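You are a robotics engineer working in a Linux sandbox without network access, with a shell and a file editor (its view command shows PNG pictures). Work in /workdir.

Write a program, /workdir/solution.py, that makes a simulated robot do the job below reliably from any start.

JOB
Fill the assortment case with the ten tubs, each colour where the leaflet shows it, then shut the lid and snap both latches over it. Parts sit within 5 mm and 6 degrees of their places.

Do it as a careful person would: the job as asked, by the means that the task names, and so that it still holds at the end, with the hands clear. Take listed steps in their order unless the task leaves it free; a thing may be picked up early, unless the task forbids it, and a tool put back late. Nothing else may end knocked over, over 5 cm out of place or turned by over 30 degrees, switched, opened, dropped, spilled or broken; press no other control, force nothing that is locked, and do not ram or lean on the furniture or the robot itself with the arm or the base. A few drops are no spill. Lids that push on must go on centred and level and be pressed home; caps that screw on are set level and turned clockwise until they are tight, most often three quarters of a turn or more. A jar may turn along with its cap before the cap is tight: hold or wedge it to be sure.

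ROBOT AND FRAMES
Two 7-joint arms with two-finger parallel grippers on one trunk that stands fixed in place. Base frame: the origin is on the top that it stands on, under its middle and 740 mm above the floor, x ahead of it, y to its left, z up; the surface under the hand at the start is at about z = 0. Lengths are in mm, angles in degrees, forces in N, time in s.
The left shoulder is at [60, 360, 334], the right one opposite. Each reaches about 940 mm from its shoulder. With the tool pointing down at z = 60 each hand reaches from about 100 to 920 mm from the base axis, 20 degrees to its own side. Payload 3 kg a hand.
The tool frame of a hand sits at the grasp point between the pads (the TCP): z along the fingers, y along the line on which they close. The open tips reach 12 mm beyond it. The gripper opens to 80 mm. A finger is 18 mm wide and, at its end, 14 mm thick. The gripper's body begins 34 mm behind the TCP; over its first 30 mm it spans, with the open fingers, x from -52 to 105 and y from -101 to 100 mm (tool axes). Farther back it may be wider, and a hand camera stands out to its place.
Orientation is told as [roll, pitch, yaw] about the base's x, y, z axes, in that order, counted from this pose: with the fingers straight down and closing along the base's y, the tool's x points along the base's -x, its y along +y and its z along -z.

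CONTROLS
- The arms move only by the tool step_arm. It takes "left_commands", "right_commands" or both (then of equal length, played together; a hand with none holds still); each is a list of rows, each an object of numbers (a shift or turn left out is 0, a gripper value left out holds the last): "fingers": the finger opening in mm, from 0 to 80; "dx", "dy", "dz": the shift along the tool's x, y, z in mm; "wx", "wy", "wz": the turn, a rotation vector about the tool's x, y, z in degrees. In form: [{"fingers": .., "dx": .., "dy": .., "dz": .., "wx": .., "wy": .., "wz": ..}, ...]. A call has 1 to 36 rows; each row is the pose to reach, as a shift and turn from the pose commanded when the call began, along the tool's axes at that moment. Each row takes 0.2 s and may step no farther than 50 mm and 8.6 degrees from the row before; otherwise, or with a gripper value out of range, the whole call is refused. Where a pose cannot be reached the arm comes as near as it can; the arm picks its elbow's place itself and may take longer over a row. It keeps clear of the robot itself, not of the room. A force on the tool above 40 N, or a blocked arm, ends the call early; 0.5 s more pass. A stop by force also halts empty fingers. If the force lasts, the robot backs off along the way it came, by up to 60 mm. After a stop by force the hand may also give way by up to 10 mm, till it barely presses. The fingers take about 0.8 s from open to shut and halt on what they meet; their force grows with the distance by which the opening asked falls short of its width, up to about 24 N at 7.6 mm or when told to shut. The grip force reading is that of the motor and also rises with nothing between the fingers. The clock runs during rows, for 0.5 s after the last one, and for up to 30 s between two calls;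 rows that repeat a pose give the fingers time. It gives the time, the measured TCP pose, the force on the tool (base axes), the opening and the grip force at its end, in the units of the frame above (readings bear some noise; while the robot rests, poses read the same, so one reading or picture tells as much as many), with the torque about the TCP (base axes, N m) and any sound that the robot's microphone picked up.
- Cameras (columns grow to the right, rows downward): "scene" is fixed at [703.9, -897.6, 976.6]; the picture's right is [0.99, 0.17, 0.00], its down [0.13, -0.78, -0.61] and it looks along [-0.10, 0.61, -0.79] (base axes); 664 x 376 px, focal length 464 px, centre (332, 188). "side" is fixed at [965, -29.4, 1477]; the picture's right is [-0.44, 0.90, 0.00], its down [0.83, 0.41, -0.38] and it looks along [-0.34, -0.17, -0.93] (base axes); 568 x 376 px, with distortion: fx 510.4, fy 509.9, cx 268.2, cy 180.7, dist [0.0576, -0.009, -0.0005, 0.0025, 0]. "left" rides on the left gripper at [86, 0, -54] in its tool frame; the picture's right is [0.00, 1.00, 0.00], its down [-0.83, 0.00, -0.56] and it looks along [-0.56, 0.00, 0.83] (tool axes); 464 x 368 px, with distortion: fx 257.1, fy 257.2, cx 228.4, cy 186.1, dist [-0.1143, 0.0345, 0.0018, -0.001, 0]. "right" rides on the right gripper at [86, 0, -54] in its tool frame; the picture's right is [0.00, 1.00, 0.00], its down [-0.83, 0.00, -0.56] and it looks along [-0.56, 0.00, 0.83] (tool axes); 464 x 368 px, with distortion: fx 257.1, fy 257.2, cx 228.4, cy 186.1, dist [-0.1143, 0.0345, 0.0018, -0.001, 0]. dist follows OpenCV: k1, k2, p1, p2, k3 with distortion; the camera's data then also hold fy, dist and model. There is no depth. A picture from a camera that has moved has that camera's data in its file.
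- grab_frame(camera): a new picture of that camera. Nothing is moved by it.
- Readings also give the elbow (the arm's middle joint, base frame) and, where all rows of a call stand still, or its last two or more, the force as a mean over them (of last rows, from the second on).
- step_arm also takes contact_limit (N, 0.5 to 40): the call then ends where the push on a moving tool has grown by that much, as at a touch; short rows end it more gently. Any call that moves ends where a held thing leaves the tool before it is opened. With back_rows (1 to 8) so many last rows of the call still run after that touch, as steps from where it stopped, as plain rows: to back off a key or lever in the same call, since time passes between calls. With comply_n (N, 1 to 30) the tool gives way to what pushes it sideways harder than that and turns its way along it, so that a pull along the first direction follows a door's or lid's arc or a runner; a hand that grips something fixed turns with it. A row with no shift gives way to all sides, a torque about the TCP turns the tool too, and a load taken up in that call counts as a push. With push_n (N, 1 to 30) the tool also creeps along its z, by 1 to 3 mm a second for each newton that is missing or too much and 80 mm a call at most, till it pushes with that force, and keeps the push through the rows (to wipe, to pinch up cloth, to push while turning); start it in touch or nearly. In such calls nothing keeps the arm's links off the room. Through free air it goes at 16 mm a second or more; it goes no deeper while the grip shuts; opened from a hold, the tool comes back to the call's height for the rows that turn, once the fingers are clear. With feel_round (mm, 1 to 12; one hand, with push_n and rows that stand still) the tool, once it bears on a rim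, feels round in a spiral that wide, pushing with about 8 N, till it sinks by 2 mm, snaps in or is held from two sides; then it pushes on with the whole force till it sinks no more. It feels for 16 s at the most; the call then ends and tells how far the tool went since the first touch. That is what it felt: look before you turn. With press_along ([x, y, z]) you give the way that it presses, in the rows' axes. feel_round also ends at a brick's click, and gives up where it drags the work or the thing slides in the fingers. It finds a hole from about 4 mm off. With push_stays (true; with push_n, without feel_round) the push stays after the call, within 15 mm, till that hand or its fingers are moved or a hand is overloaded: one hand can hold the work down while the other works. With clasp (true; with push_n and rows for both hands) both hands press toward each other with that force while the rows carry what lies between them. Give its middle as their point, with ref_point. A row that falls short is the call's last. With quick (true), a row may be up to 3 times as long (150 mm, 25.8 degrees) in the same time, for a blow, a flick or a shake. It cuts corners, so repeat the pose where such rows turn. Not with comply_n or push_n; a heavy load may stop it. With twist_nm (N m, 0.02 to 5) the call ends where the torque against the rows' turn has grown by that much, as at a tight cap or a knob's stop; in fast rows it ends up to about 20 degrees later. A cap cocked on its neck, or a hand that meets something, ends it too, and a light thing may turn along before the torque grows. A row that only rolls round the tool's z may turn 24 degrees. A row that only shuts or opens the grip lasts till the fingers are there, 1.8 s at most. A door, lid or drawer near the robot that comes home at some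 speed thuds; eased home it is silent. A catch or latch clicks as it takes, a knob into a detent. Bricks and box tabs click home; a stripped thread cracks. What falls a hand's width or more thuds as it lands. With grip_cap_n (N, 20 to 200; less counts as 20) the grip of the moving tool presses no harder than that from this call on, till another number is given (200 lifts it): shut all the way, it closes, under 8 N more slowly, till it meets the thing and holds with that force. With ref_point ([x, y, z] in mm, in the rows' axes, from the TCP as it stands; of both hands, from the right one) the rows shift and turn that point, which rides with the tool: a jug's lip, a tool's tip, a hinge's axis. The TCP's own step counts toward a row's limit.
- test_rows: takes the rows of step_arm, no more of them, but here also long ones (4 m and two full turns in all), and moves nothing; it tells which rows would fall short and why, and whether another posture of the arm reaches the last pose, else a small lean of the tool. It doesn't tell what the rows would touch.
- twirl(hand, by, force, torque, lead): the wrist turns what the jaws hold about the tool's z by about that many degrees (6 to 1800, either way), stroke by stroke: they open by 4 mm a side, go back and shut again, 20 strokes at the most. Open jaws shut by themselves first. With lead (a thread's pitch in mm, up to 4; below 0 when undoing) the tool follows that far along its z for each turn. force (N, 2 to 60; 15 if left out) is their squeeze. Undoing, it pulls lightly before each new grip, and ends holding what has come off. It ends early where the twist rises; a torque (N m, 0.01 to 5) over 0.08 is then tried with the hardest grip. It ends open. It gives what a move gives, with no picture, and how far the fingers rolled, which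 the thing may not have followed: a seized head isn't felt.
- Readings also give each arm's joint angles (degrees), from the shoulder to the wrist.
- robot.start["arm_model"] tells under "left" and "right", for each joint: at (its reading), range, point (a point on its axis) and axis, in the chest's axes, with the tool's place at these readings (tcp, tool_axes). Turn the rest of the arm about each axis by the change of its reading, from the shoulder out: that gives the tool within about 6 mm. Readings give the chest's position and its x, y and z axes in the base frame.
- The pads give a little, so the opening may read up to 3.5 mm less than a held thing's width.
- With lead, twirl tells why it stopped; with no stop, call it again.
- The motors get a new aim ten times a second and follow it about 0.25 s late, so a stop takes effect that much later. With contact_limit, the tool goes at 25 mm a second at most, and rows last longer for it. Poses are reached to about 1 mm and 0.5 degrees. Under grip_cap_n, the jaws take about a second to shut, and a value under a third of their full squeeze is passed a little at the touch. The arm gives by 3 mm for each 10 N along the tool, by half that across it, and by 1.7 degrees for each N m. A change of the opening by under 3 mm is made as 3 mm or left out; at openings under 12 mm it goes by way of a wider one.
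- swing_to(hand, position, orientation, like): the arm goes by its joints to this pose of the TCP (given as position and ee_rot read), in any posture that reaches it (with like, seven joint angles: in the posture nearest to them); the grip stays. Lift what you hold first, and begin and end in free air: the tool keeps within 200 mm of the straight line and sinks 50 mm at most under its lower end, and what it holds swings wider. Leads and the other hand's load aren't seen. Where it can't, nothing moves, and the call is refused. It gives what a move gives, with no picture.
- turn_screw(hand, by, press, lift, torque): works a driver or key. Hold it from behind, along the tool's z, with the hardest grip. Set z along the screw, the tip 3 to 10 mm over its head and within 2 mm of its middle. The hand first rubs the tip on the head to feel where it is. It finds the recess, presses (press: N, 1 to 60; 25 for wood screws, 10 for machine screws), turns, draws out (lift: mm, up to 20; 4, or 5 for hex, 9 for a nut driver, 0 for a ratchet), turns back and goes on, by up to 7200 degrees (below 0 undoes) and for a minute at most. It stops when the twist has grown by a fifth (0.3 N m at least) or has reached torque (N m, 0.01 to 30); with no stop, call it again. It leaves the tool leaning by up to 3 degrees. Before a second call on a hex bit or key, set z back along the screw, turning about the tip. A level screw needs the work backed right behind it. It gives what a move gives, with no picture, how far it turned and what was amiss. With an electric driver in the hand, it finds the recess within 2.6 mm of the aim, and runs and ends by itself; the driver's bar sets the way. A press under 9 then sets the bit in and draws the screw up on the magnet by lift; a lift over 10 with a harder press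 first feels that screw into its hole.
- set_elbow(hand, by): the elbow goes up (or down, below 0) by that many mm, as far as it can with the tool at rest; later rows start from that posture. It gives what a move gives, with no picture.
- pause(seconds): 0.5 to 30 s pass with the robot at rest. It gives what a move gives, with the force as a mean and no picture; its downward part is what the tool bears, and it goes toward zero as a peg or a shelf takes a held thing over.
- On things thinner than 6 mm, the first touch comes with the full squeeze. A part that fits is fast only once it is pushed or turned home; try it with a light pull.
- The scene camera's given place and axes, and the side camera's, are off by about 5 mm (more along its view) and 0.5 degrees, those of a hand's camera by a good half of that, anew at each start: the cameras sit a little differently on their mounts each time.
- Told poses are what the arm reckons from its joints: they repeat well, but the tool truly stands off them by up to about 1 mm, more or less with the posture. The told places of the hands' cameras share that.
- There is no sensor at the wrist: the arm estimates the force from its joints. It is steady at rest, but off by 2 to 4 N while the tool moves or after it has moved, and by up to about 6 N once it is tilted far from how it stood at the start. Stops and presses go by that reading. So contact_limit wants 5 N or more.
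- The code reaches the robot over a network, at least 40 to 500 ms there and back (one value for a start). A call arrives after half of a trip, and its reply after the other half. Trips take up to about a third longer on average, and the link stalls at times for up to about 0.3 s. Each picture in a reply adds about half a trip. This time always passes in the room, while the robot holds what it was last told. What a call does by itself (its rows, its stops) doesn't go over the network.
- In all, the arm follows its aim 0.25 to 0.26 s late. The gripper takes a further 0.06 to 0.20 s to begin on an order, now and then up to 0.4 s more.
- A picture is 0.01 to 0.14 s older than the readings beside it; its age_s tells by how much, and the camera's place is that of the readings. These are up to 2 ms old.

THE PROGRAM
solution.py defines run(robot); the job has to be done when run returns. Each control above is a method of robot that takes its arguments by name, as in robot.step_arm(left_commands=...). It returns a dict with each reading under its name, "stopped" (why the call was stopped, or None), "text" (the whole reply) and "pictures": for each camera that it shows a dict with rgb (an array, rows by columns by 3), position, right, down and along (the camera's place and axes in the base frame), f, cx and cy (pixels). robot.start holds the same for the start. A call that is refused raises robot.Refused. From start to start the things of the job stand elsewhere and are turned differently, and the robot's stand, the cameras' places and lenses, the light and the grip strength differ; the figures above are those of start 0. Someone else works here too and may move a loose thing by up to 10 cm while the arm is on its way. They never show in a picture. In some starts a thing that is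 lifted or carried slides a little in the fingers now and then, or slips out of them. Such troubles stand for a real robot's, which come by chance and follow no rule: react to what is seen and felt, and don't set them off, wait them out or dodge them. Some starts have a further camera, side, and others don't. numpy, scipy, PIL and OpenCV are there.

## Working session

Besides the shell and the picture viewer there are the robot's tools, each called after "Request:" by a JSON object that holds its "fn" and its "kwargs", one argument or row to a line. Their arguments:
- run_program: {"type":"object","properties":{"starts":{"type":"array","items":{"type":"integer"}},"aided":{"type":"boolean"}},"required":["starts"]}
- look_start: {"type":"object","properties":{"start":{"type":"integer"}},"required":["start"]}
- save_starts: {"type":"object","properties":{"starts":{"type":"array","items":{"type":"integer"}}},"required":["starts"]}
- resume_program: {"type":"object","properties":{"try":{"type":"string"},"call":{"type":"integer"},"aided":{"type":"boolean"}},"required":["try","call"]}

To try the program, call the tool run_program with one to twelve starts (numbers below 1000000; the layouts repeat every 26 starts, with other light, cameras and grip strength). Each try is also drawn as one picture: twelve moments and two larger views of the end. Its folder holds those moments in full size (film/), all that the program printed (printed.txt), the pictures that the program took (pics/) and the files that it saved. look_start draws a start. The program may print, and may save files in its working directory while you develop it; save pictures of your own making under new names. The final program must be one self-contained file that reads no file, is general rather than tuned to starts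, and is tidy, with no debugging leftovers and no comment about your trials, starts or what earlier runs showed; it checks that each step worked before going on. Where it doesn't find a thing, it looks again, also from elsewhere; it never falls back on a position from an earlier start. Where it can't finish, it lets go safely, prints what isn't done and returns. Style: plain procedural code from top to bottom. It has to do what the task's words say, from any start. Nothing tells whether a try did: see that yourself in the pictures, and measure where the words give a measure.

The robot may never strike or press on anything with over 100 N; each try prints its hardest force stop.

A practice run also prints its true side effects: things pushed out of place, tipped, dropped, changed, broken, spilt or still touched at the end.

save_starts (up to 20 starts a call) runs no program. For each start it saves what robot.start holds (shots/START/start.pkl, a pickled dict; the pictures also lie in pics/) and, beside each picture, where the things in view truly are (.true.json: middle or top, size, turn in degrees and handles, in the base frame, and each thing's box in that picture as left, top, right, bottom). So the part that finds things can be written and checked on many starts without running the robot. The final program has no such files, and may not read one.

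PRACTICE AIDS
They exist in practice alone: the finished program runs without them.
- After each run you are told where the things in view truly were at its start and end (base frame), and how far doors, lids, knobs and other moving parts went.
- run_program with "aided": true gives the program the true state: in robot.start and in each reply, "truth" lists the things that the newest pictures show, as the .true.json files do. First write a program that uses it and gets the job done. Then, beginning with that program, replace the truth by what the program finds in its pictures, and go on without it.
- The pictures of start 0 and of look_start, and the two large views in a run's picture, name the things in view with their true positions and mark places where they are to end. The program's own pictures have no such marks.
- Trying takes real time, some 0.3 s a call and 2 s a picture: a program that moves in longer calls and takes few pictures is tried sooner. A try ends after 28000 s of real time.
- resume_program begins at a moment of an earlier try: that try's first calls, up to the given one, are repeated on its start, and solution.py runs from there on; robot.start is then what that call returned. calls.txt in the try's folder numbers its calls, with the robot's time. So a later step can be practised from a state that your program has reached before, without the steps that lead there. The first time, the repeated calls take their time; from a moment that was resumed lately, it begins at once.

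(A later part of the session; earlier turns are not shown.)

```bash
cd /workdir && cat tv.py data.py tr.py && cat v/d_collect.py && ls v | head -80
```

```text
import sys,time,glob,pickle,types
for f in sorted(glob.glob('src/[a-y]_*.py')): exec(compile(open(f).read(),f,'exec'))
from data import *
np.set_printoptions(suppress=True,linewidth=200,precision=1)
def draw(pic,items,k=2):
    im=(np.clip(pic['light']/3,0,1)**(1/2.2)*255).astype(np.uint8)[...,::-1]*(0.6+0.4*pic['clear'][...,None]); im=cv2.resize(im.astype(np.uint8),None,fx=k,fy=k,interpolation=cv2.INTER_CUBIC)
    for sh,T in items:
        vis=facing(sh,T[None],pic,'')[0]; C=apply(T,sh['corners'])
        for a,b,l,r in sh['edges']:
            if vis[l] or vis[r]:
                uv=project(pic,C[a]+np.linspace(0,1,8)[:,None]*(C[b]-C[a])); cv2.polylines(im,[np.round((uv*k+(k-1)/2)*16).astype(np.int32)],False,(255,0,255),1,cv2.LINE_AA,4)
    return im
def setup(s):
    d=data(s); P=[]
    S.clear(); S.update(wood={},eye={h:np.eye(4) for h in HANDS},mount={p['hand']:inverse(p['tool'])@told_pose(p['pic']) for p in d['pics']},tubs=[],slots=[],held=None,leaflet=None,case=None,lid=108,latches={x:65 for x in LATCH_X})
    for p in d['pics']:
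        q=prepare(p['pic'],p['hand'],80); q['tag']=p['tag']; P.append(q)
    return d,P
def case_truth(d):
    c=[t for t in d['T'] if t['name']=='assortment case'][0]; return frame([*c['centre'][:2],0],(0,0,c['yaw']))@frame((0,2.7,0))
def report(d,pics):
    line=f"n={len(S['tubs'])}"
    for tub in S['tubs']:
        colour,T=tub['colour'],tub['pose']
        t=min((t for t in d['T'] if t['name']==colour+' tub'),key=lambda t:np.linalg.norm(T[:3,3]-t['centre']))
        e=np.linalg.norm(T[:3,3]-t['centre']); tilt=np.degrees(np.arccos(T[2,2])); q=quality(TUB[colour],T,showing(pics,T[:3,3]),colour)
        ye=(heading(T)-t['yaw']+90)%180-90 if t['tilt']<60 else 0
        if e>3.5 or abs(tilt-t['tilt'])>6 or abs(ye)>4 or q<.65: line+=f" {colour[0]}{e:.0f}/{tilt:.0f}vs{t['tilt']:.0f}/{ye:.0f}/{q:.2f}"
    return line
if __name__=='__main__':
  for s in (eval(sys.argv[1]) if len(sys.argv)>1 else FILES):
    d,P=setup(s); t0=time.time(); sur=[p for p in P if p['tag']=='survey']
    S['case']=find_case(sur,TABLE); t1=time.time()
    r=find_leaflet([p for p in P if p['tag']=='leaflet']); t2=time.time()
    if r is None: print(s,'no leaflet'); continue
    S['leaflet'],S['slots']=r; t=[t for t in d['T'] if 'leaflet' in t['name']][0]; L=inverse(frame([*t['centre'][:2],0],(0,0,t['yaw']))@frame((0,-96.5,0)))@r[0]
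    find_missing(sur,TABLE)
    for h in HANDS:
        ps=[p for p in P if p['hand']==h and p['tag'] in('survey','case')]
        lid=[masked(p,apply(S['case'],lid_solids(108))) for p in ps]
        S['case']=refine([case_thing(S['case'],ps)]+[(TUB[t['colour']],t['colour'],t['pose'],LOOSE,lid) for t in S['tubs'] if t['pose'][2,2]>.8],(7,4,3,2,2),h)[0][0]
    ps=[p for p in P if p['tag'] in('survey','case')]
    S['tubs']=[]; find_missing(ps,TABLE); E=inverse(case_truth(d))@S['case']; spots=find_spots(sur)
    print(s,'case',E[:3,3],round(heading(E),1),'leaf',L[:2,3],round(heading(L),1),''.join(x['colour'][0]+str(int(x['place'][0]/20)) for x in r[1]),report(d,ps),len(spots),'t',round(t1-t0,1),round(t2-t1,1),round(time.time()-t2,1))
    pickle.dump(dict({k:S[k] for k in('case','leaflet','slots','tubs','eye')},spots=spots),open(f'v/w{s}.pkl','wb'))
import glob,pickle
FILES={int(f.split('start')[1].split('/')[0]):f for f in sorted(glob.glob('runs/01[123]_start*/data.pkl'))}
def data(s): return pickle.load(open(FILES[s],'rb'))
import json,glob,pickle
def truth(s):
    out=[]
    for f in sorted(glob.glob(f'shots/{s}/pics/*.true.json')):
        for t in json.load(open(f))['things']:
            if not any(o['name']==t['name'] and o['centre']==t['centre'] for o in out): out.append(t)
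    return out
if __name__=='__main__':
  for s in range(28):
    T=truth(s); st=pickle.load(open(f'shots/{s}/start.pkl','rb'))
    c=[t for t in T if t['name']=='assortment case']; l=[t for t in T if 'leaflet' in t['name']]; lid=[t for t in T if 'lid' in t['name']]
    tubs=[t for t in T if t['name'].endswith('tub')]
    print(s,'case',c and (c[0]['centre'][:2],c[0]['yaw'],c[0]['size']),'lid',lid and lid[0]['now'],'leaf',l and (l[0]['centre'][:2],l[0]['yaw']),len(tubs),'tilt',[(t['name'][:3],t['tilt']) for t in tubs if t['tilt']], 'side' in st['pictures'])
    print('    x',min(t['centre'][0] for t in tubs),max(t['centre'][0] for t in tubs),'y',min(t['centre'][1] for t in tubs),max(t['centre'][1] for t in tubs),[t['name'] for t in T if not any(k in t['name'] for k in ('tub','case','leaflet'))], st['left_position'],st['right_position'])
import pickle
def note(r):
    S['now'].update(r); S['log'].append({k:v for k,v in r.items() if k not in('pictures','truth','text')}); return r
def tool(hand):
    r=S['now']; T=tool_pose((0,0,0),0); T[:3,:3]=Rotation.from_euler('xyz',r[hand+'_ee_rot'],degrees=True).as_matrix()@T[:3,:3]; T[:3,3]=r[hand+'_position']; return T
def j7(hand,T,yaw):
    s=1 if hand=='right' else -1
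    az=np.degrees(np.arctan2(T[1,3]+360*s,T[0,3]-60)); return s*(az-yaw)
def go(hand,*goals):
    T=tool(hand); l,y=lean_and_yaw(T)
    y=min((y-360,y,y+360),key=lambda v:abs(j7(hand,T,v)-S['now'][hand+'_joint angles'][6]))
    rows=[]
    for G in goals:
        l1,y1=lean_and_yaw(G); y1=min((y1-360,y1,y1+360),key=lambda v:abs(j7(hand,G,v)+45))
        n=int(np.ceil(max(np.linalg.norm(G[:3,3]-T[:3,3])/45,(np.linalg.norm(l1-l)+abs(y1-y))/8,1)))
        for t in np.arange(1,n+1)/n:
            rows.append(frame(T[:3,3]*(1-t)+G[:3,3]*t,l*(1-t)+l1*t)@tool_pose((0,0,0),y*(1-t)+y1*t))
        T,l,y=G,l1,y1
    S['log'].append(dict(path=rows,hand=hand))
    for i in range(0,len(rows),36):
        B=inverse(tool(hand))
        r=note(S['robot'].step_arm(**{hand+'_commands':[dict(zip(('dx','dy','dz','wx','wy','wz'),map(float,[*(B@P)[:3,3],*turn_of(B@P)]))) for P in rows[i:i+36]]}))
        if r['stopped']: print('STOP',r['stopped'])
def view(target,dist,yaw,pitch):
    T=tool_pose(target,yaw,pitch); return shifted(T,-T[:3,:3]@(CAMERA_AT+CAMERA_ALONG*dist))
def snap(hand,tag):
    r=S['robot'].grab_frame(camera=hand)
    for t in r['truth']:
        if not any(o['name']==t['name'] and np.linalg.norm(np.subtract(o['centre'],t['centre']))<3 for o in S['T']): S['T'].append(t)
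    S['pics'].append(dict(tag=tag,hand=hand,pic=r['pictures'][hand],truth=r['truth'],tool=tool(hand)))
def safe_yaw(hand,p,y):
    for d in (0,20,-20,40,-40,60):
        T=frame(p); j=min((j7(hand,T,v+d) for v in (y-360,y,y+360)),key=lambda j:abs(j+45))
        if -180<j<90: return y+d
def run(robot):
    S.update(robot=robot,now=dict(robot.start),log=[{k:v for k,v in robot.start.items() if k not in('pictures','truth','text')}],pics=[],T=[])
    park={'left':tool_pose((380,600,380),0),'right':tool_pose((380,-620,380),0)}
    T=tool('left'); go('left',shifted(T,(0,0,380-T[2,3])),park['left'])
    T=tool('right'); go('right',shifted(T,(0,0,380-T[2,3])))
    for hand,ys in (('right',(-620,-450,-280,-110)),('left',(-130,40,210))):
        for y in ys:
            go(hand,tool_pose((530,y,350),0,20)); snap(hand,'survey')
        if hand=='left':
            go(hand,tool_pose((480,60,350),-170,-5)); snap(hand,'leaflet')
        c=[t for t in S['T'] if t['name']=='assortment case'][0]['centre']
        for yaw,pitch in (((0,10),(90,10),(180,10)) if hand=='right' else ((-180,10),(-90,10),(0,10))):
            go(hand,view((c[0],c[1],30),350,yaw,pitch)); snap(hand,'case')
        tubs=[t for t in S['T'] if t['name'].endswith('tub') and (t['centre'][1]<c[1])==(hand=='right')]
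        tubs.sort(key=lambda t:-t['tilt']-(t['name'][0] in 'wo')*5-(t['name'][0]=='y')*2)
        for t in tubs[:2]:
            yaw=(t['yaw']+45)%90-45
            for d in (0,90 if hand=='right' else -90):
                V=view(t['centre'],260,yaw+d,10); V[2,3]=max(V[2,3],200)
                go(hand,V); snap(hand,'tub')
        T=tool(hand); go(hand,shifted(T,(0,0,350-T[2,3])))
        if hand=='right': go(hand,park[hand])
    pickle.dump(dict(log=S['log'],pics=S['pics'],T=S['T']),open('data.pkl','wb'))
b_shapes_v1.py
c_vision_v1.py
cal.pkl
d0.png
d11.png
d12.png
d14.png
d15.png
d17.png
d19.png
d2.png
d3.png
d4.png
d6.png
d7.png
d8.png
d9.png
d_collect.py
e21.npy
f0.pkl
f11.pkl
f12.pkl
f14.pkl
f15.pkl
f17.pkl
f19.pkl
f2.pkl
f3.pkl
f4.pkl
f6.pkl
f7.pkl
f8.pkl
f9.pkl
m0.png
m12.png
m18.png
m24.png
m6.png
s0_left.png
s0_right.png
s0_scene.png
s0_side.png
s10_left.png
s10_right.png
s10_scene.png
s10_side.png
s11_left.png
s11_right.png
s11_scene.png
s11_side.png
s12_left.png
s12_right.png
s12_scene.png
s12_side.png
s13_left.png
s13_right.png
s13_scene.png
s13_side.png
s14_left.png
s14_right.png
s14_scene.png
s14_side.png
s15_left.png
s15_right.png
s15_scene.png
s15_side.png
s16_left.png
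s16_right.png
s16_scene.png
s16_side.png
s17_left.png
s17_right.png
s17_scene.png
s17_side.png
s18_left.png
s18_right.png
s18_scene.png
s18_side.png
s19_left.png
s19_right.png
```

View /workdir/start0/pics/000_scene.png

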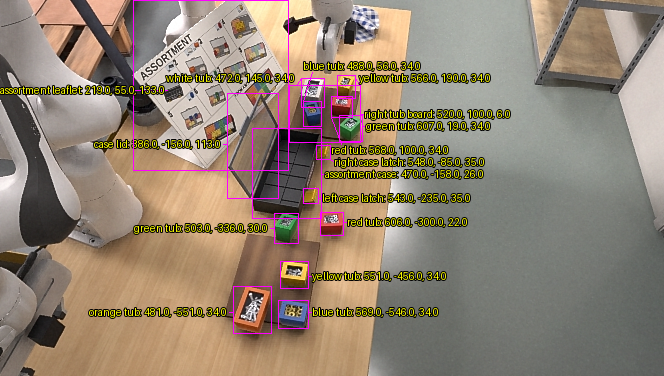

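```bash
cd /workdir && cat runs/010*/solution.py | head -150; cat runs/008*/solution.py | head -120
```

```text
import math, pickle
import numpy as np, cv2
from scipy.spatial.transform import Rotation as Rot
R0=np.diag([-1.,1,-1])
S={}
def rot(r,p,y): return Rot.from_euler('xyz',[r,p,y],degrees=True).as_matrix()@R0
def Rz(a): return Rot.from_euler('z',a,degrees=True).as_matrix()
def Ry(a): return Rot.from_euler('y',a,degrees=True).as_matrix()
def Rx(a): return Rot.from_euler('x',a,degrees=True).as_matrix()
def down(yaw,pitch=0,roll=0): return Rz(yaw)@R0@Ry(pitch)@Rx(roll)
def init(robot):
    S['robot']=robot; S['last']=dict(robot.start); S['n']=0
def upd(r):
    S['last'].update(r); return r
def pose(h):
    r=S['last']; return np.array(r[h+'_position'],float),rot(*r[h+'_ee_rot'])
def rows_for(h,wps,step=45,astep=8):
    p0,Q0=pose(h); rows=[]; p,Q=p0,Q0
    for w in wps:
        p1,Q1=np.array(w[0],float),w[1]
        rv=Rot.from_matrix(Q.T@Q1).as_rotvec()
        n=max(1,int(math.ceil(max(np.linalg.norm(p1-p)/step,np.degrees(np.linalg.norm(rv))/astep))))
        for i in range(1,n+1):
            rows.append((p+(p1-p)*i/n,Q@Rot.from_rotvec(rv*i/n).as_matrix(),w[2] if len(w)>2 else None))
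        p,Q=p1,Q1
    return rows
def go(h,*wps,step=45,astep=8,**kw):
    rows=rows_for(h,wps,step,astep)
    while rows:
        p0,Q0=pose(h); cmds=[]
        for p,Q,f in rows[:36]:
            d=Q0.T@(p-p0); w=Rot.from_matrix(Q0.T@Q).as_rotvec(degrees=True)
            c=dict(dx=float(d[0]),dy=float(d[1]),dz=float(d[2]),wx=float(w[0]),wy=float(w[1]),wz=float(w[2]))
            if f is not None: c['fingers']=float(f)
            cmds.append(c)
        rows=rows[36:]
        r=upd(S['robot'].step_arm(**{h+'_commands':cmds},**kw))
        if r['stopped']: print('STOP',r['stopped']); break
    return r
def grip(h,w,n=1,**kw):
    return upd(S['robot'].step_arm(**{h+'_commands':[dict(fingers=float(w))]*n},**kw))
def snap(cam,name):
    r=upd(S['robot'].grab_frame(camera=cam)); p=r['pictures'][cam]
    pickle.dump(dict(pic=p,truth=r.get('truth'),state={k:v for k,v in S['last'].items() if k not in('pictures','truth')}),open(name+'.pkl','wb'))
    cv2.imwrite(name+'.png',p['rgb'][...,::-1])
    return r
def show(h,tag=''):
    r=S['last']; print(tag,h,r['clock'],r[h+'_position'],r[h+'_ee_rot'],'F',r[h+'_ft_force'],'w',r[h+'_width'],r[h+'_finger_force'],'q',r[h+'_joint angles'])
CAM=np.array([86,0,-54.]); ALONG=np.array([-0.563,0,0.8265])
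def view(target,dist,yaw,pitch=0):
    Q=down(yaw,pitch); return np.array(target,float)-Q@(CAM+ALONG*dist),Q

LOG=[]
def st(tag,h='left'):
    T={t['name']:t for t in S['last']['truth']}; r=S['last']
    LOG.append(' '.join(map(str,(tag,T['case lid']['now'],'R',T['right case latch']['now'],T['assortment case']['centre'][:2],T['assortment case']['yaw'],np.round(C.T@(pose(h)[0]-O),1).tolist(),'F',r['left_ft_force'],r['right_ft_force'],r.pop('heard',''),r['stopped'] or ''))))
O=np.array([487.3,-175,0]); C=Rz(90)
def W(x,y,z): return O+C@[x,y,z]
def run(robot):
    init(robot)
    h='left'; Q=down(180,-2)
    go(h,(W(75,-90,62),pose(h)[1]),(W(75,-90,62),Q),(W(75,-79,62),Q)); st('in')
    v=Q.T@C@[0,2,0]
    for i in range(22):
        upd(robot.step_arm(left_commands=[dict(dx=v[0],dy=v[1],dz=v[2])])); st(f'l{i}')
        if np.linalg.norm(S['last']['left_ft_force'])>35 or S['last']['stopped']: break
    go(h,(pose(h)[0]+C@[0,-25,0],Q),(pose(h)[0]+C@[0,-35,80],Q)); st('off')
    go('right',(W(75,90,150),down(0,-15)),([400,-500,300],down(0)));st('end')
    open('log.txt','w').write('\n'.join(LOG))
import math, pickle
import numpy as np, cv2
from scipy.spatial.transform import Rotation as Rot
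R0=np.diag([-1.,1,-1])
S={}
def rot(r,p,y): return Rot.from_euler('xyz',[r,p,y],degrees=True).as_matrix()@R0
def Rz(a): return Rot.from_euler('z',a,degrees=True).as_matrix()
def Ry(a): return Rot.from_euler('y',a,degrees=True).as_matrix()
def Rx(a): return Rot.from_euler('x',a,degrees=True).as_matrix()
def down(yaw,pitch=0,roll=0): return Rz(yaw)@R0@Ry(pitch)@Rx(roll)
def init(robot):
    S['robot']=robot; S['last']=dict(robot.start); S['n']=0
def upd(r):
    S['last'].update(r); return r
def pose(h):
    r=S['last']; return np.array(r[h+'_position'],float),rot(*r[h+'_ee_rot'])
def rows_for(h,wps,step=45,astep=8):
    p0,Q0=pose(h); rows=[]; p,Q=p0,Q0
    for w in wps:
        p1,Q1=np.array(w[0],float),w[1]
        rv=Rot.from_matrix(Q.T@Q1).as_rotvec()
        n=max(1,int(math.ceil(max(np.linalg.norm(p1-p)/step,np.degrees(np.linalg.norm(rv))/astep))))
        for i in range(1,n+1):
            rows.append((p+(p1-p)*i/n,Q@Rot.from_rotvec(rv*i/n).as_matrix(),w[2] if len(w)>2 else None))
        p,Q=p1,Q1
    return rows
def go(h,*wps,step=45,astep=8,**kw):
    rows=rows_for(h,wps,step,astep)
    while rows:
        p0,Q0=pose(h); cmds=[]
        for p,Q,f in rows[:36]:
            d=Q0.T@(p-p0); w=Rot.from_matrix(Q0.T@Q).as_rotvec(degrees=True)
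            c=dict(dx=float(d[0]),dy=float(d[1]),dz=float(d[2]),wx=float(w[0]),wy=float(w[1]),wz=float(w[2]))
            if f is not None: c['fingers']=float(f)
            cmds.append(c)
        rows=rows[36:]
        r=upd(S['robot'].step_arm(**{h+'_commands':cmds},**kw))
        if r['stopped']: print('STOP',r['stopped']); break
    return r
def grip(h,w,n=1,**kw):
    return upd(S['robot'].step_arm(**{h+'_commands':[dict(fingers=float(w))]*n},**kw))
def snap(cam,name):
    r=upd(S['robot'].grab_frame(camera=cam)); p=r['pictures'][cam]
    pickle.dump(dict(pic=p,truth=r.get('truth'),state={k:v for k,v in S['last'].items() if k not in('pictures','truth')}),open(name+'.pkl','wb'))
    cv2.imwrite(name+'.png',p['rgb'][...,::-1])
    return r
def show(h,tag=''):
    r=S['last']; print(tag,h,r['clock'],r[h+'_position'],r[h+'_ee_rot'],'F',r[h+'_ft_force'],'w',r[h+'_width'],r[h+'_finger_force'],'q',r[h+'_joint angles'])
CAM=np.array([86,0,-54.]); ALONG=np.array([-0.563,0,0.8265])
def view(target,dist,yaw,pitch=0):
    Q=down(yaw,pitch); return np.array(target,float)-Q@(CAM+ALONG*dist),Q
LOG=[]
def st(tag,h='right'):
    T={t['name']:t for t in S['last']['truth']}; r=S['last']
    LOG.append(' '.join(map(str,(tag,'lid',T['case lid']['now'],'L',T['left case latch']['now'],'R',T['right case latch']['now'],T['assortment case']['centre'][:2],T['assortment case']['yaw'],np.round(C.T@(pose(h)[0]-O),1).tolist(),'F',r[h+'_ft_force'],r['left_ft_force'],r.pop('heard','')))))
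O=np.array([487.3,-175,0]); C=Rz(90)
def W(x,y,z): return O+C@[x,y,z]
def run(robot):
    init(robot)
    h='right'
    go('left',([560,300,350],down(0)))
    go(h,([450,-175,330],down(0)))
    def arc(a):
        roll=np.interp(a,[0,70,108],[30,10,-10]); Q=C@Rx(roll)@down(0); t=np.radians(a)
        return W(0,61.5-133*np.cos(t),53+133*np.sin(t))+Q@[0,np.interp(a,[0,85,108],[11,9,0]),np.interp(a,[0,70,108],[-4,2,2])],Q
    p,Q=arc(108)
    go(h,(p+[0,0,60],Q,22),(p,Q)); st('start')
    for a0,a1 in ((105,80),(75,40),(35,15),(12,6),(4,2),(1,0),(-1,-3)):
        go(h,*[arc(a) for a in np.linspace(a0,a1,6)]); st(f'a{a1}')
    go(h,(pose(h)[0]+C@[0,-10,0],pose(h)[1]),(pose(h)[0]+C@[0,-30,90],pose(h)[1])); st('free')
    Q=down(180,-15)
    def la(x,a): a=np.radians(a); return W(x,-62.5-31*np.sin(a)-1.5,27+31*np.cos(a))-Q@[-9,0,3]
    go(h,(W(-75,-120,200),down(100)),(W(-75,-120,200),Q))
    Ql=down(0,-15,0)
    go('left',(W(30,45,250),Ql,0),(W(30,45,80),Ql)); go('left',(W(30,45,55),Ql),step=5,contact_limit=8); st('touch','left')
    r=upd(robot.step_arm(left_commands=[{}]*5,push_n=25,push_stays=True)); st('press','left'); LOG.append(r['text'][-200:])
    go(h,(la(-75,65)+C@[0,-5,60],Q,0),(la(-75,65)+C@[0,-5,0],Q)); st('latch')
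    go(h,*[(la(-75,a),Q) for a in (65,55,45,35,25,15,10)]); st('10'); snap('scene','sc')
    v=Q.T@C@[0,1,0]
    for i in range(16):
        upd(robot.step_arm(right_commands=[dict(dx=v[0],dy=v[1],dz=v[2])]*3)); st(f'l{i}')
        if np.linalg.norm(S['last']['right_ft_force'])>28: break
    go(h,(pose(h)[0]+C@[0,-20,0],Q),(pose(h)[0]+C@[0,-30,80],Q)); st('off')
    go('left',(W(30,45,200),Ql),([560,300,350],down(0)));st('end')
    go(h,view(W(0,-30,50),220,180,0)); snap(h,'end')
    open('log.txt','w').write('\n'.join(LOG))
import math, pickle
import numpy as np, cv2
from scipy.spatial.transform import Rotation as Rot
R0=np.diag([-1.,1,-1])
S={}
def rot(r,p,y): return Rot.from_euler('xyz',[r,p,y],degrees=True).as_matrix()@R0
def Rz(a): return Rot.from_euler('z',a,degrees=True).as_matrix()
def Ry(a): return Rot.from_euler('y',a,degrees=True).as_matrix()
def Rx(a): return Rot.from_euler('x',a,degrees=True).as_matrix()
def down(yaw,pitch=0,roll=0): return Rz(yaw)@R0@Ry(pitch)@Rx(roll)
def init(robot):
    S['robot']=robot; S['last']=dict(robot.start); S['n']=0
def upd(r):
    S['last'].update(r); return r
def pose(h):
    r=S['last']; return np.array(r[h+'_position'],float),rot(*r[h+'_ee_rot'])
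def rows_for(h,wps,step=45,astep=8):
    p0,Q0=pose(h); rows=[]; p,Q=p0,Q0
    for w in wps:
        p1,Q1=np.array(w[0],float),w[1]
        rv=Rot.from_matrix(Q.T@Q1).as_rotvec()
        n=max(1,int(math.ceil(max(np.linalg.norm(p1-p)/step,np.degrees(np.linalg.norm(rv))/astep))))
        for i in range(1,n+1):
            rows.append((p+(p1-p)*i/n,Q@Rot.from_rotvec(rv*i/n).as_matrix(),w[2] if len(w)>2 else None))
        p,Q=p1,Q1
    return rows
def go(h,*wps,step=45,astep=8,**kw):
    rows=rows_for(h,wps,step,astep)
    while rows:
        p0,Q0=pose(h); cmds=[]
        for p,Q,f in rows[:36]:
            d=Q0.T@(p-p0); w=Rot.from_matrix(Q0.T@Q).as_rotvec(degrees=True)
            c=dict(dx=float(d[0]),dy=float(d[1]),dz=float(d[2]),wx=float(w[0]),wy=float(w[1]),wz=float(w[2]))
            if f is not None: c['fingers']=float(f)
```

```bash
cd /workdir && ls runs; for r in 006 009; do echo ---- $r; sed -n '/^    Q=down(yaw,pitch); return/,$p' runs/${r}*/solution.py; done; cat runs/009*/log.txt | head -40; cat runs/010*/log.txt; cat runs/008*/log.txt | head -12
```

```text
003_start22
004_start0
005_start21
006_start21
007_start21
008_start21
008_start47
008_start73
009_start21
009_start47
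010_start21
011_start4
011_start7
012_start0
012_start11
012_start12
012_start14
012_start15
012_start17
012_start19
012_start2
012_start3
012_start6
012_start8
012_start9
---- 006
    Q=down(yaw,pitch); return np.array(target,float)-Q@(CAM+ALONG*dist),Q
def tubs(r): return [t for t in r['truth'] if t['name'].endswith('tub')]
def near(col,xy):
    return min([t for t in tubs(S['last']) if col in t['name']],key=lambda t:np.hypot(t['centre'][0]-xy[0],t['centre'][1]-xy[1]))
def rep(col,xy):
    t=near(col,xy); c=[t for t in S['last']['truth'] if t['name']=='assortment case'][0]
    print('   ',col,t['centre'],t['yaw'],t['tilt'],t['foot_top_z'],'want',np.round(xy[:2],1),'case',c['centre'],c['yaw'])
def run(robot):
    init(robot)
    h='right'
    go('left',([600,150,240],down(-90,-56)))
    go(h,([600,-150,230],down(0))); snap('left','h0')
    go(h,([600,-150,230],down(90))); snap('left','h1')
    go('left',([560,400,350],down(0)))
    O=np.array([487.3,-175,0]); C=Rz(90)
    T={(t['name'][:-4],t['centre'][1]>-175):t for t in tubs(robot.start)}
    jobs=[('orange',0,-82,1),('white',1,82,-1),('red',0,-102.5,-1),('red',1,102.5,1),('yellow',0,-61.5,-1),('yellow',1,-20.5,-1),('blue',0,-20.5,1),('blue',1,61.5,1),('green',0,20.5,1),('green',1,20.5,-1)]
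    for n,(col,side,x,row) in enumerate(jobs):
        t=T[col,bool(side)]; big=t['size'][0]>60
        yaw=t['yaw']+(0 if big else 90); yaw=(yaw+20)%180-20
        p=np.array([*t['centre'][:2],t['foot_top_z'][1]+1.])
        cur=pose(h)[0]
        go(h,([cur[0],cur[1],250],pose(h)[1]),([p[0],p[1],250],down(yaw),78 if big else 60),(p+[0,0,50],down(yaw)))
        go(h,(p,down(yaw)),step=20); grip(h,0); show(h,col+' grip')
        go(h,(p+[0,0,20],down(yaw)),step=10); go(h,([p[0],p[1],250],down(yaw))); upd(robot.pause(seconds=1)); show(h,'held'); snap(h,f'held{n}')
        if col=='orange':
            r=28; Q=C@Rx(r)@down(0); piv=np.array([x,6,11]); q=O+C@(piv+Rx(r)@[0,24.3,45])
            up=C@Rx(r)@[0,0,1]*0+C@[0,0,1]
        elif col=='white':
            r=5; Q=C@Rx(r)@down(0); q=O+C@(np.array([x,-27,20])+Rx(r)@[0,0,45]); up=np.array([0,0,1])
        else:
            Q=C@down(90); q=O+C@[x,28*row,64 if abs(x)>100 else 61]; up=np.array([0,0,1])
        go(h,([q[0],q[1],250],down(90 if big else 180)),([q[0],q[1],200],Q),(q+up*60,Q)); snap(h,f'above{n}')
        go(h,(q,Q),step=10,contact_limit=10); show(h,'down'); snap('scene',f'sc{n}')
        grip(h,72 if big else 52,3); snap(h,f'rel{n}')
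        go(h,(q+up*30,Q),step=15);go(h,(q+up*120,Q)); snap(h,f'after{n}'); snap('scene',f'sd{n}'); rep(col,O+C@[x,28*row,0])
    go(h,view([490,-175,50],260,180,20)); snap(h,'full')
---- 009
    Q=down(yaw,pitch); return np.array(target,float)-Q@(CAM+ALONG*dist),Q
LOG=[]
def st(tag,h='left'):
    T={t['name']:t for t in S['last']['truth']}; r=S['last']
    LOG.append(' '.join(map(str,(tag,T['case lid']['now'],'R',T['right case latch']['now'],T['assortment case']['centre'][:2],T['assortment case']['yaw'],np.round(C.T@(pose(h)[0]-O),1).tolist(),'F',r['left_ft_force'],r['right_ft_force'],r.pop('heard',''),r['stopped'] or ''))))
O=np.array([487.3,-175,0]); C=Rz(90)
def W(x,y,z): return O+C@[x,y,z]
def run(robot):
    init(robot)
    h='right'
    go('left',([560,300,350],down(0)))
    go(h,([450,-175,330],down(0)))
    def arc(a):
        roll=np.interp(a,[0,70,108],[30,10,-10]); Q=C@Rx(roll)@down(0); t=np.radians(a); w=np.interp(a,[10,60],[40,22])
        return W(0,61.5-133*np.cos(t),53+133*np.sin(t))+Q@[0,np.interp(a,[85,108],[w/2,0]),np.interp(a,[0,70,108],[-2,2,2])],Q,w
    p,Q,w=arc(108)
    go(h,(p+[0,0,60],Q,22),(p,Q)); st('start',h)
    for a0,a1 in ((105,80),(75,40),(35,15),(12,6),(4,2),(1,0),(-1,-2)):
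        go(h,*[arc(a) for a in np.linspace(a0,a1,6)]); st(f'a{a1}',h)
    go(h,(pose(h)[0]+C@[0,-10,0],pose(h)[1]),(pose(h)[0]+C@[0,-30,90],pose(h)[1])); st('free',h)
    Qb=down(0,-15); pb=W(75,61,43)-Qb@[-9,0,12]
    go(h,(W(75,90,150),Qb,0),(pb+C@[0,10,60],Qb),(pb+C@[0,10,0],Qb),(pb,Qb)); st('back',h); show(h)
    h='left'; Q=down(180,-15)
    def la(x,a): a=np.radians(a); return W(x,-62.5-31*np.sin(a)-1.5,27+31*np.cos(a))-Q@[-9,0,3]
    go(h,([620,200,300],down(-100)),([620,100,250],Q,0))
    go(h,(la(75,65)+C@[0,-5,60],Q,0),(la(75,65)+C@[0,-5,0],Q)); st('latch'); show(h)
    go(h,*[(la(75,a),Q) for a in (65,55,45,35,25,15,10)]); st('10'); snap('scene','sc')
    v=Q.T@C@[0,1,0]
    for i in range(22):
        upd(robot.step_arm(left_commands=[dict(dx=v[0],dy=v[1],dz=v[2])])); st(f'l{i}')
        if np.linalg.norm(S['last']['left_ft_force'])>32: break
    go(h,(pose(h)[0]+C@[0,-20,0],Q),(pose(h)[0]+C@[0,-30,80],Q)); st('off')
    go('right',(W(75,90,150),Qb),([400,-500,300],down(0)));st('end')
    go(h,view(W(0,-30,50),220,180,0)); snap(h,'end')
    open('log.txt','w').write('\n'.join(LOG))
import math, pickle
import numpy as np, cv2
from scipy.spatial.transform import Rotation as Rot
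R0=np.diag([-1.,1,-1])
S={}
def rot(r,p,y): return Rot.from_euler('xyz',[r,p,y],degrees=True).as_matrix()@R0
def Rz(a): return Rot.from_euler('z',a,degrees=True).as_matrix()
def Ry(a): return Rot.from_euler('y',a,degrees=True).as_matrix()
def Rx(a): return Rot.from_euler('x',a,degrees=True).as_matrix()
def down(yaw,pitch=0,roll=0): return Rz(yaw)@R0@Ry(pitch)@Rx(roll)
def init(robot):
    S['robot']=robot; S['last']=dict(robot.start); S['n']=0
def upd(r):
    S['last'].update(r); return r
def pose(h):
    r=S['last']; return np.array(r[h+'_position'],float),rot(*r[h+'_ee_rot'])
def rows_for(h,wps,step=45,astep=8):
    p0,Q0=pose(h); rows=[]; p,Q=p0,Q0
    for w in wps:
        p1,Q1=np.array(w[0],float),w[1]
        rv=Rot.from_matrix(Q.T@Q1).as_rotvec()
        n=max(1,int(math.ceil(max(np.linalg.norm(p1-p)/step,np.degrees(np.linalg.norm(rv))/astep))))
        for i in range(1,n+1):
            rows.append((p+(p1-p)*i/n,Q@Rot.from_rotvec(rv*i/n).as_matrix(),w[2] if len(w)>2 else None))
        p,Q=p1,Q1
    return rows
def go(h,*wps,step=45,astep=8,**kw):
    rows=rows_for(h,wps,step,astep)
    while rows:
        p0,Q0=pose(h); cmds=[]
        for p,Q,f in rows[:36]:
            d=Q0.T@(p-p0); w=Rot.from_matrix(Q0.T@Q).as_rotvec(degrees=True)
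            c=dict(dx=float(d[0]),dy=float(d[1]),dz=float(d[2]),wx=float(w[0]),wy=float(w[1]),wz=float(w[2]))
            if f is not None: c['fingers']=float(f)
            cmds.append(c)
        rows=rows[36:]
        r=upd(S['robot'].step_arm(**{h+'_commands':cmds},**kw))
        if r['stopped']: print('STOP',r['stopped']); break
    return r
def grip(h,w,n=1,**kw):
    return upd(S['robot'].step_arm(**{h+'_commands':[dict(fingers=float(w))]*n},**kw))
def snap(cam,name):
    r=upd(S['robot'].grab_frame(camera=cam)); p=r['pictures'][cam]
    pickle.dump(dict(pic=p,truth=r.get('truth'),state={k:v for k,v in S['last'].items() if k not in('pictures','truth')}),open(name+'.pkl','wb'))
    cv2.imwrite(name+'.png',p['rgb'][...,::-1])
    return r
def show(h,tag=''):
    r=S['last']; print(tag,h,r['clock'],r[h+'_position'],r[h+'_ee_rot'],'F',r[h+'_ft_force'],'w',r[h+'_width'],r[h+'_finger_force'],'q',r[h+'_joint angles'])
CAM=np.array([86,0,-54.]); ALONG=np.array([-0.563,0,0.8265])
def view(target,dist,yaw,pitch=0):
    Q=down(yaw,pitch); return np.array(target,float)-Q@(CAM+ALONG*dist),Q
LOG=[]
def st(tag,h='left'):
    T={t['name']:t for t in S['last']['truth']}; r=S['last']
    LOG.append(' '.join(map(str,(tag,T['case lid']['now'],'R',T['right case latch']['now'],T['assortment case']['centre'][:2],T['assortment case']['yaw'],np.round(C.T@(pose(h)[0]-O),1).tolist(),'F',r['left_ft_force'],r['right_ft_force'],r.pop('heard',''),r['stopped'] or ''))))
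O=np.array([487.3,-175,0]); C=Rz(90)
def W(x,y,z): return O+C@[x,y,z]
def run(robot):
    init(robot)
    h='right'
    go('left',([560,300,350],down(0)))
    go(h,([450,-175,330],down(0)))
    def arc(a):
        roll=np.interp(a,[0,70,108],[30,10,-10]); Q=C@Rx(roll)@down(0); t=np.radians(a); w=np.interp(a,[10,60],[40,22])
        return W(0,61.5-133*np.cos(t),53+133*np.sin(t))+Q@[0,np.interp(a,[85,108],[w/2,0]),np.interp(a,[0,70,108],[-2,2,2])],Q,w
    p,Q,w=arc(108)
    go(h,(p+[0,0,60],Q,22),(p,Q)); st('start',h)
    for a0,a1 in ((105,80),(75,40),(35,15),(12,6),(4,2),(1,0),(-1,-2)):
        go(h,*[arc(a) for a in np.linspace(a0,a1,6)]); st(f'a{a1}',h)
    go(h,(pose(h)[0]+C@[0,-10,0],pose(h)[1]),(pose(h)[0]+C@[0,-30,90],pose(h)[1])); st('free',h)
    Qb=down(0,-15); pb=W(75,61,43)-Qb@[-9,0,12]
    go(h,(W(75,90,150),Qb,0),(pb+C@[0,10,60],Qb),(pb+C@[0,10,0],Qb),(pb,Qb)); st('back',h); show(h)
    h='left'; Q=down(180,-15)
    def la(x,a): a=np.radians(a); return W(x,-62.5-31*np.sin(a)-1.5,27+31*np.cos(a))-Q@[-9,0,3]
    go(h,([620,200,300],down(-100)),([620,100,250],Q,0))
    go(h,(la(75,65)+C@[0,-5,60],Q,0),(la(75,65)+C@[0,-5,0],Q)); st('latch'); show(h)
    go(h,*[(la(75,a),Q) for a in (65,55,45,35,25,15,10)]); st('10'); snap('scene','sc')
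    v=Q.T@C@[0,1,0]
    for i in range(22):
        upd(robot.step_arm(left_commands=[dict(dx=v[0],dy=v[1],dz=v[2])])); st(f'l{i}')
        if np.linalg.norm(S['last']['left_ft_force'])>32: break
    go(h,(pose(h)[0]+C@[0,-20,0],Q),(pose(h)[0]+C@[0,-30,80],Q)); st('off')
    go('right',(W(75,90,150),Qb),([400,-500,300],down(0)));st('end')
    go(h,view(W(0,-30,50),220,180,0)); snap(h,'end')
    open('log.txt','w').write('\n'.join(LOG))
start 108.0 R 65.0 [490.0, -175.0] 90.0 [0.1, 101.7, 177.2] F [1.2, -0.1, 0.1] [0.1, -0.1, -1.0]  
a80 88.4 R 65.0 [490.0, -175.0] 90.0 [-0.3, 49.3, 182.1] F [1.2, -0.1, 0.4] [-1.0, -0.5, -0.1]  
a40 40.5 R 65.0 [490.0, -175.0] 90.0 [0.5, -26.4, 143.6] F [1.0, -0.1, 0.5] [-0.5, -1.9, 0.4]  
a15 16.1 R 65.0 [490.0, -175.0] 90.0 [0.1, -50.2, 96.9] F [1.1, -0.2, 0.6] [-0.3, -2.3, 0.6]  
a6 6.6 R 65.0 [490.0, -175.0] 90.0 [-0.2, -53.9, 77.6] F [1.1, -0.2, 0.6] [1.8, -1.3, 0.6]  
a2 2.7 R 65.0 [490.0, -175.0] 90.0 [0.1, -54.8, 69.0] F [1.1, -0.2, 0.7] [1.0, -0.7, 1.6]  
a0 0.7 R 65.0 [490.0, -175.0] 90.0 [0.2, -55.5, 65.1] F [1.1, -0.1, 0.6] [0.5, -0.8, -0.2]  
a-2 -0.0 R 65.0 [490.0, -175.0] 90.0 [-0.1, -54.9, 59.5] F [1.1, -0.2, 0.7] [-0.2, -1.1, 0.1]  
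free -0.0 R 65.0 [490.0, -175.0] 90.0 [0.4, -84.5, 150.2] F [1.2, -0.3, 0.7] [-0.6, -1.6, -0.2]  
back -0.0 R 65.0 [490.0, -175.0] 90.0 [75.9, 73.2, 52.0] F [1.6, 0.3, 0.5] [-0.3, -0.4, -1.7]  
latch -0.0 R 65.0 [490.0, -175.0] 90.0 [74.2, -107.3, 41.3] F [0.4, -0.4, 0.6] [-0.3, -1.0, -2.2]  
10 -0.0 R 7.4 [490.0, -175.0] 90.0 [75.7, -78.0, 57.3] F [1.5, 0.0, 1.3] [-0.3, -1.1, -2.0]  
l0 -0.0 R 6.9 [489.0, -175.0] 90.0 [76.4, -77.1, 57.3] F [3.5, 0.1, 1.4] [-0.4, -1.2, -2.0]  
l1 -0.0 R 6.9 [489.0, -175.0] 91.0 [75.7, -76.3, 57.3] F [3.8, 0.2, 1.7] [-0.9, -1.1, -2.0]  
l2 -0.0 R 6.8 [489.0, -175.0] 91.0 [76.0, -75.9, 57.5] F [4.6, -0.1, 1.8] [-2.7, -1.1, -1.8]  
l3 -0.0 R 6.5 [488.0, -174.0] 91.0 [76.6, -75.3, 57.7] F [6.7, 0.0, 1.6] [-4.2, -1.3, -1.9]  
l4 -0.0 R 6.5 [488.0, -174.0] 91.0 [76.6, -75.3, 57.8] F [6.6, 0.0, 1.5] [-4.2, -1.4, -2.0]  
l5 -0.0 R 6.3 [488.0, -174.0] 91.0 [76.6, -74.7, 57.8] F [8.3, 0.0, 1.2] [-5.7, -1.3, -2.2]  
l6 -0.0 R 6.1 [488.0, -174.0] 91.0 [76.9, -74.5, 57.8] F [9.4, -0.1, 1.3] [-6.9, -1.3, -1.9]  
l7 -0.0 R 6.0 [488.0, -174.0] 91.0 [77.1, -74.3, 58.0] F [10.7, -0.3, 1.3] [-7.7, -1.6, -1.9]  
l8 -0.0 R 5.8 [487.0, -174.0] 91.0 [77.1, -73.5, 58.8] F [12.3, -0.2, 0.9] [-9.4, -1.4, -1.9]  
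l9 -0.0 R 5.7 [487.0, -174.0] 91.0 [76.8, -72.7, 58.9] F [13.3, -0.2, 1.2] [-10.5, -1.5, -1.7]  
l10 -0.0 R 5.7 [487.0, -174.0] 91.0 [76.7, -72.3, 59.1] F [14.0, 0.2, 0.8] [-11.1, -1.6, -1.7]  
l11 -0.0 R 5.6 [487.0, -174.0] 91.0 [77.7, -71.9, 58.7] F [14.9, -0.2, 0.4] [-11.5, -1.4, -2.2]  
l12 -0.0 R 5.6 [486.0, -174.0] 91.0 [77.3, -71.4, 58.6] F [15.8, -0.3, 0.3] [-12.8, -1.4, -2.0]  
l13 -0.0 R 5.6 [486.0, -174.0] 91.0 [77.6, -70.7, 58.6] F [17.9, 0.0, 0.3] [-14.5, -1.4, -2.1]  
l14 -0.0 R 5.5 [486.0, -174.0] 91.0 [77.7, -69.9, 59.4] F [18.8, 0.2, 0.8] [-15.6, -1.8, -2.3]  
l15 -0.0 R 5.5 [486.0, -174.0] 91.0 [78.2, -69.6, 59.8] F [19.2, 0.5, 0.9] [-16.2, -1.8, -2.5]  
l16 -0.0 R 5.5 [485.0, -174.0] 91.0 [78.7, -69.0, 59.3] F [20.9, -0.1, 1.3] [-17.3, -1.9, -2.3]  
l17 -0.0 R 5.4 [485.0, -174.0] 91.0 [78.8, -68.3, 60.2] F [21.9, 0.0, 1.6] [-19.1, -2.3, -2.5]  
l18 -0.0 R 5.4 [485.0, -174.0] 91.0 [78.0, -67.9, 60.3] F [22.0, 0.3, 1.6] [-19.4, -2.2, -2.8]  
l19 -0.0 R 5.4 [484.0, -174.0] 92.0 [78.4, -67.5, 60.0] F [22.8, 0.0, 1.6] [-20.2, -2.3, -2.8]  
l20 -0.0 R 5.4 [484.0, -174.0] 92.0 [78.2, -66.5, 60.4] F [24.7, 0.2, 1.6] [-21.4, -2.0, -2.9]  
l21 -0.0 R 5.4 [484.0, -174.0] 92.0 [78.7, -66.0, 60.6] F [26.1, 0.1, 1.4] [-22.8, -2.0, -3.2]  
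off -0.0 R 7.2 [489.0, -173.0] 90.0 [74.8, -86.5, 136.2] F [1.8, 0.2, 1.3] [-0.3, -0.6, -1.2]  
end -0.0 R 7.2 [489.0, -173.0] 90.0 [75.0, -86.7, 136.0] F [2.1, 0.0, 1.1] [1.2, -1.6, -0.6]  start 108.0 R 65.0 [490.0, -175.0] 90.0 [-0.1, 101.7, 177.4] F [-0.3, -0.9, 0.5] [0.2, 0.6, 1.2]  
a80 88.2 R 65.0 [490.0, -175.0] 90.0 [-0.1, 49.2, 183.6] F [-0.1, -0.8, 0.9] [-0.5, 0.8, -0.3]  
a40 40.6 R 65.0 [490.0, -175.0] 90.0 [-0.5, -26.3, 143.0] F [-0.2, -0.6, 1.2] [-0.8, 0.7, 1.0]  
a15 15.5 R 65.0 [490.0, -175.0] 90.0 [0.5, -50.9, 96.6] F [-0.2, -0.5, 1.1] [0.0, -0.1, -0.8]  
a6 6.1 R 65.0 [489.0, -175.0] 90.0 [0.1, -53.5, 78.0] F [-0.3, -0.5, 1.1] [1.5, -0.6, -0.2]  
in -0.0 R 7.1 [490.0, -175.0] 90.0 [75.4, -79.1, 62.1] F [1.8, 0.1, 0.7] [-0.2, -1.2, -2.0]  
l0 -0.0 R 7.1 [490.0, -175.0] 90.0 [75.1, -77.3, 62.5] F [1.7, 0.1, 0.6] [-0.3, -1.3, -2.0]  
l1 -0.0 R 6.8 [489.0, -175.0] 90.0 [75.3, -75.5, 62.6] F [3.4, 0.4, 0.9] [-0.1, -1.4, -2.0]  
l2 -0.0 R 6.5 [488.0, -175.0] 91.0 [75.5, -74.3, 62.6] F [5.8, 0.7, 2.8] [-1.7, -1.4, -1.9]  
l3 -0.0 R 5.9 [488.0, -174.0] 91.0 [76.2, -73.3, 62.3] F [8.0, 0.7, 1.5] [-3.8, -0.9, -1.8]  
l4 -0.0 R 5.4 [487.0, -174.0] 91.0 [76.7, -72.1, 62.6] F [10.6, -0.5, 1.1] [-6.5, -0.9, -1.6]  
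l5 -0.0 R 5.1 [487.0, -174.0] 91.0 [77.0, -71.2, 62.9] F [12.8, 0.7, 1.1] [-10.7, -0.7, -1.1]  
l6 -0.0 R 4.6 [487.0, -174.0] 91.0 [76.8, -70.6, 63.4] F [14.8, -0.3, 1.6] [-11.3, -0.9, -1.2]  
l7 -0.0 R 1.7 [487.0, -174.0] 91.0 [76.9, -69.1, 63.2] F [15.3, 1.2, 1.7] [-11.5, -0.5, -1.1]  
l8 -0.0 R 0.8 [486.0, -174.0] 91.0 [76.9, -67.6, 63.6] F [17.0, 0.2, 1.1] [-12.9, -0.9, -1.3]  
l9 -0.0 R -0.0 [485.0, -174.0] 92.0 [77.7, -66.5, 64.0] F [19.6, 0.0, -0.3] [-15.7, -1.5, -1.1] click 
l10 -0.0 R -0.0 [485.0, -173.0] 92.0 [78.0, -65.8, 64.1] F [21.4, -0.2, 0.2] [-16.8, -1.8, -0.8]  
l11 -0.0 R -0.0 [485.0, -173.0] 92.0 [78.3, -64.8, 65.3] F [23.8, 0.0, 0.6] [-18.1, -1.8, -1.4]  
l12 -0.0 R -0.0 [484.0, -173.0] 92.0 [78.0, -63.7, 65.3] F [26.3, 0.7, 1.8] [-21.3, -1.7, -1.4]  
l13 -0.0 R -0.0 [483.0, -173.0] 92.0 [78.8, -62.8, 65.2] F [28.7, 0.6, 2.3] [-23.0, -1.8, -1.4]  
l14 -0.0 R -0.0 [482.0, -173.0] 92.0 [78.9, -61.6, 65.7] F [31.4, -0.3, 2.9] [-25.2, -1.9, -1.3]  
l15 -0.0 R -0.0 [481.0, -172.0] 92.0 [79.2, -61.0, 65.8] F [33.4, -0.4, 3.2] [-26.7, -2.1, -1.2]  
l16 -0.0 R -0.0 [481.0, -172.0] 92.0 [79.7, -60.1, 66.8] F [34.6, 0.4, 3.1] [-28.5, -2.1, -1.6]  
l17 -0.0 R -0.0 [480.0, -172.0] 92.0 [79.9, -59.2, 67.3] F [36.7, 0.4, 3.5] [-30.1, -2.1, -1.8]  
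off -0.0 R -0.0 [488.0, -173.0] 89.0 [74.5, -80.4, 141.0] F [0.7, -0.6, 0.5] [-1.2, -0.3, -0.8]  
end -0.0 R -0.0 [488.0, -173.0] 89.0 [74.1, -80.0, 140.5] F [0.3, -0.6, 0.8] [0.8, -0.4, -0.7]  start lid 108.0 L 65.0 R 65.0 [490.0, -175.0] 90.0 [0.3, 102.0, 177.6] F [0.9, 0.3, -0.4] [0.9, 0.2, 1.2] 
a80 lid 87.7 L 65.0 R 65.0 [490.0, -175.0] 90.0 [-0.1, 47.4, 182.5] F [0.1, -0.4, -0.3] [1.2, 0.3, 1.0] 
a40 lid 40.0 L 65.0 R 65.0 [490.0, -175.0] 90.0 [-0.2, -31.5, 141.8] F [0.3, -0.6, 0.4] [1.2, 0.3, 1.3] 
a15 lid 15.5 L 65.0 R 65.0 [490.0, -175.0] 90.0 [-0.4, -58.4, 95.1] F [0.1, -0.6, 1.0] [1.1, 0.3, 1.3] 
a6 lid 6.3 L 65.0 R 65.0 [490.0, -175.0] 90.0 [0.4, -62.8, 74.7] F [0.2, -1.9, -0.4] [1.1, 0.3, 1.4] 
a2 lid 2.7 L 65.0 R 65.0 [490.0, -175.0] 90.0 [0.4, -63.7, 66.7] F [0.3, -0.6, 0.8] [1.1, 0.3, 1.4] 
a0 lid 0.1 L 65.0 R 65.0 [490.0, -175.0] 90.0 [-0.3, -64.2, 62.0] F [0.4, -1.0, 0.7] [1.1, 0.3, 1.4] thud
a-3 lid -0.0 L 65.0 R 65.0 [490.0, -175.0] 90.0 [0.7, -64.9, 59.8] F [-2.7, -1.9, 12.7] [1.1, 0.3, 1.4] 
free lid -0.0 L 64.9 R 64.9 [490.0, -175.0] 90.0 [-0.4, -93.3, 145.2] F [0.5, -0.5, -0.5] [1.2, 0.1, 1.3] 
touch lid -0.0 L 64.9 R 64.9 [490.0, -175.0] 90.0 [29.6, 44.6, 69.5] F [-0.7, -0.6, 1.7] [-0.7, -0.6, 1.7] 
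press lid -0.0 L 64.9 R 64.9 [490.0, -175.0] 90.0 [29.4, 44.3, 69.3] F [-9.5, 8.1, 24.8] [-9.5, 8.1, 24.8] 
: [240.9, -344.9, 605.8]
```

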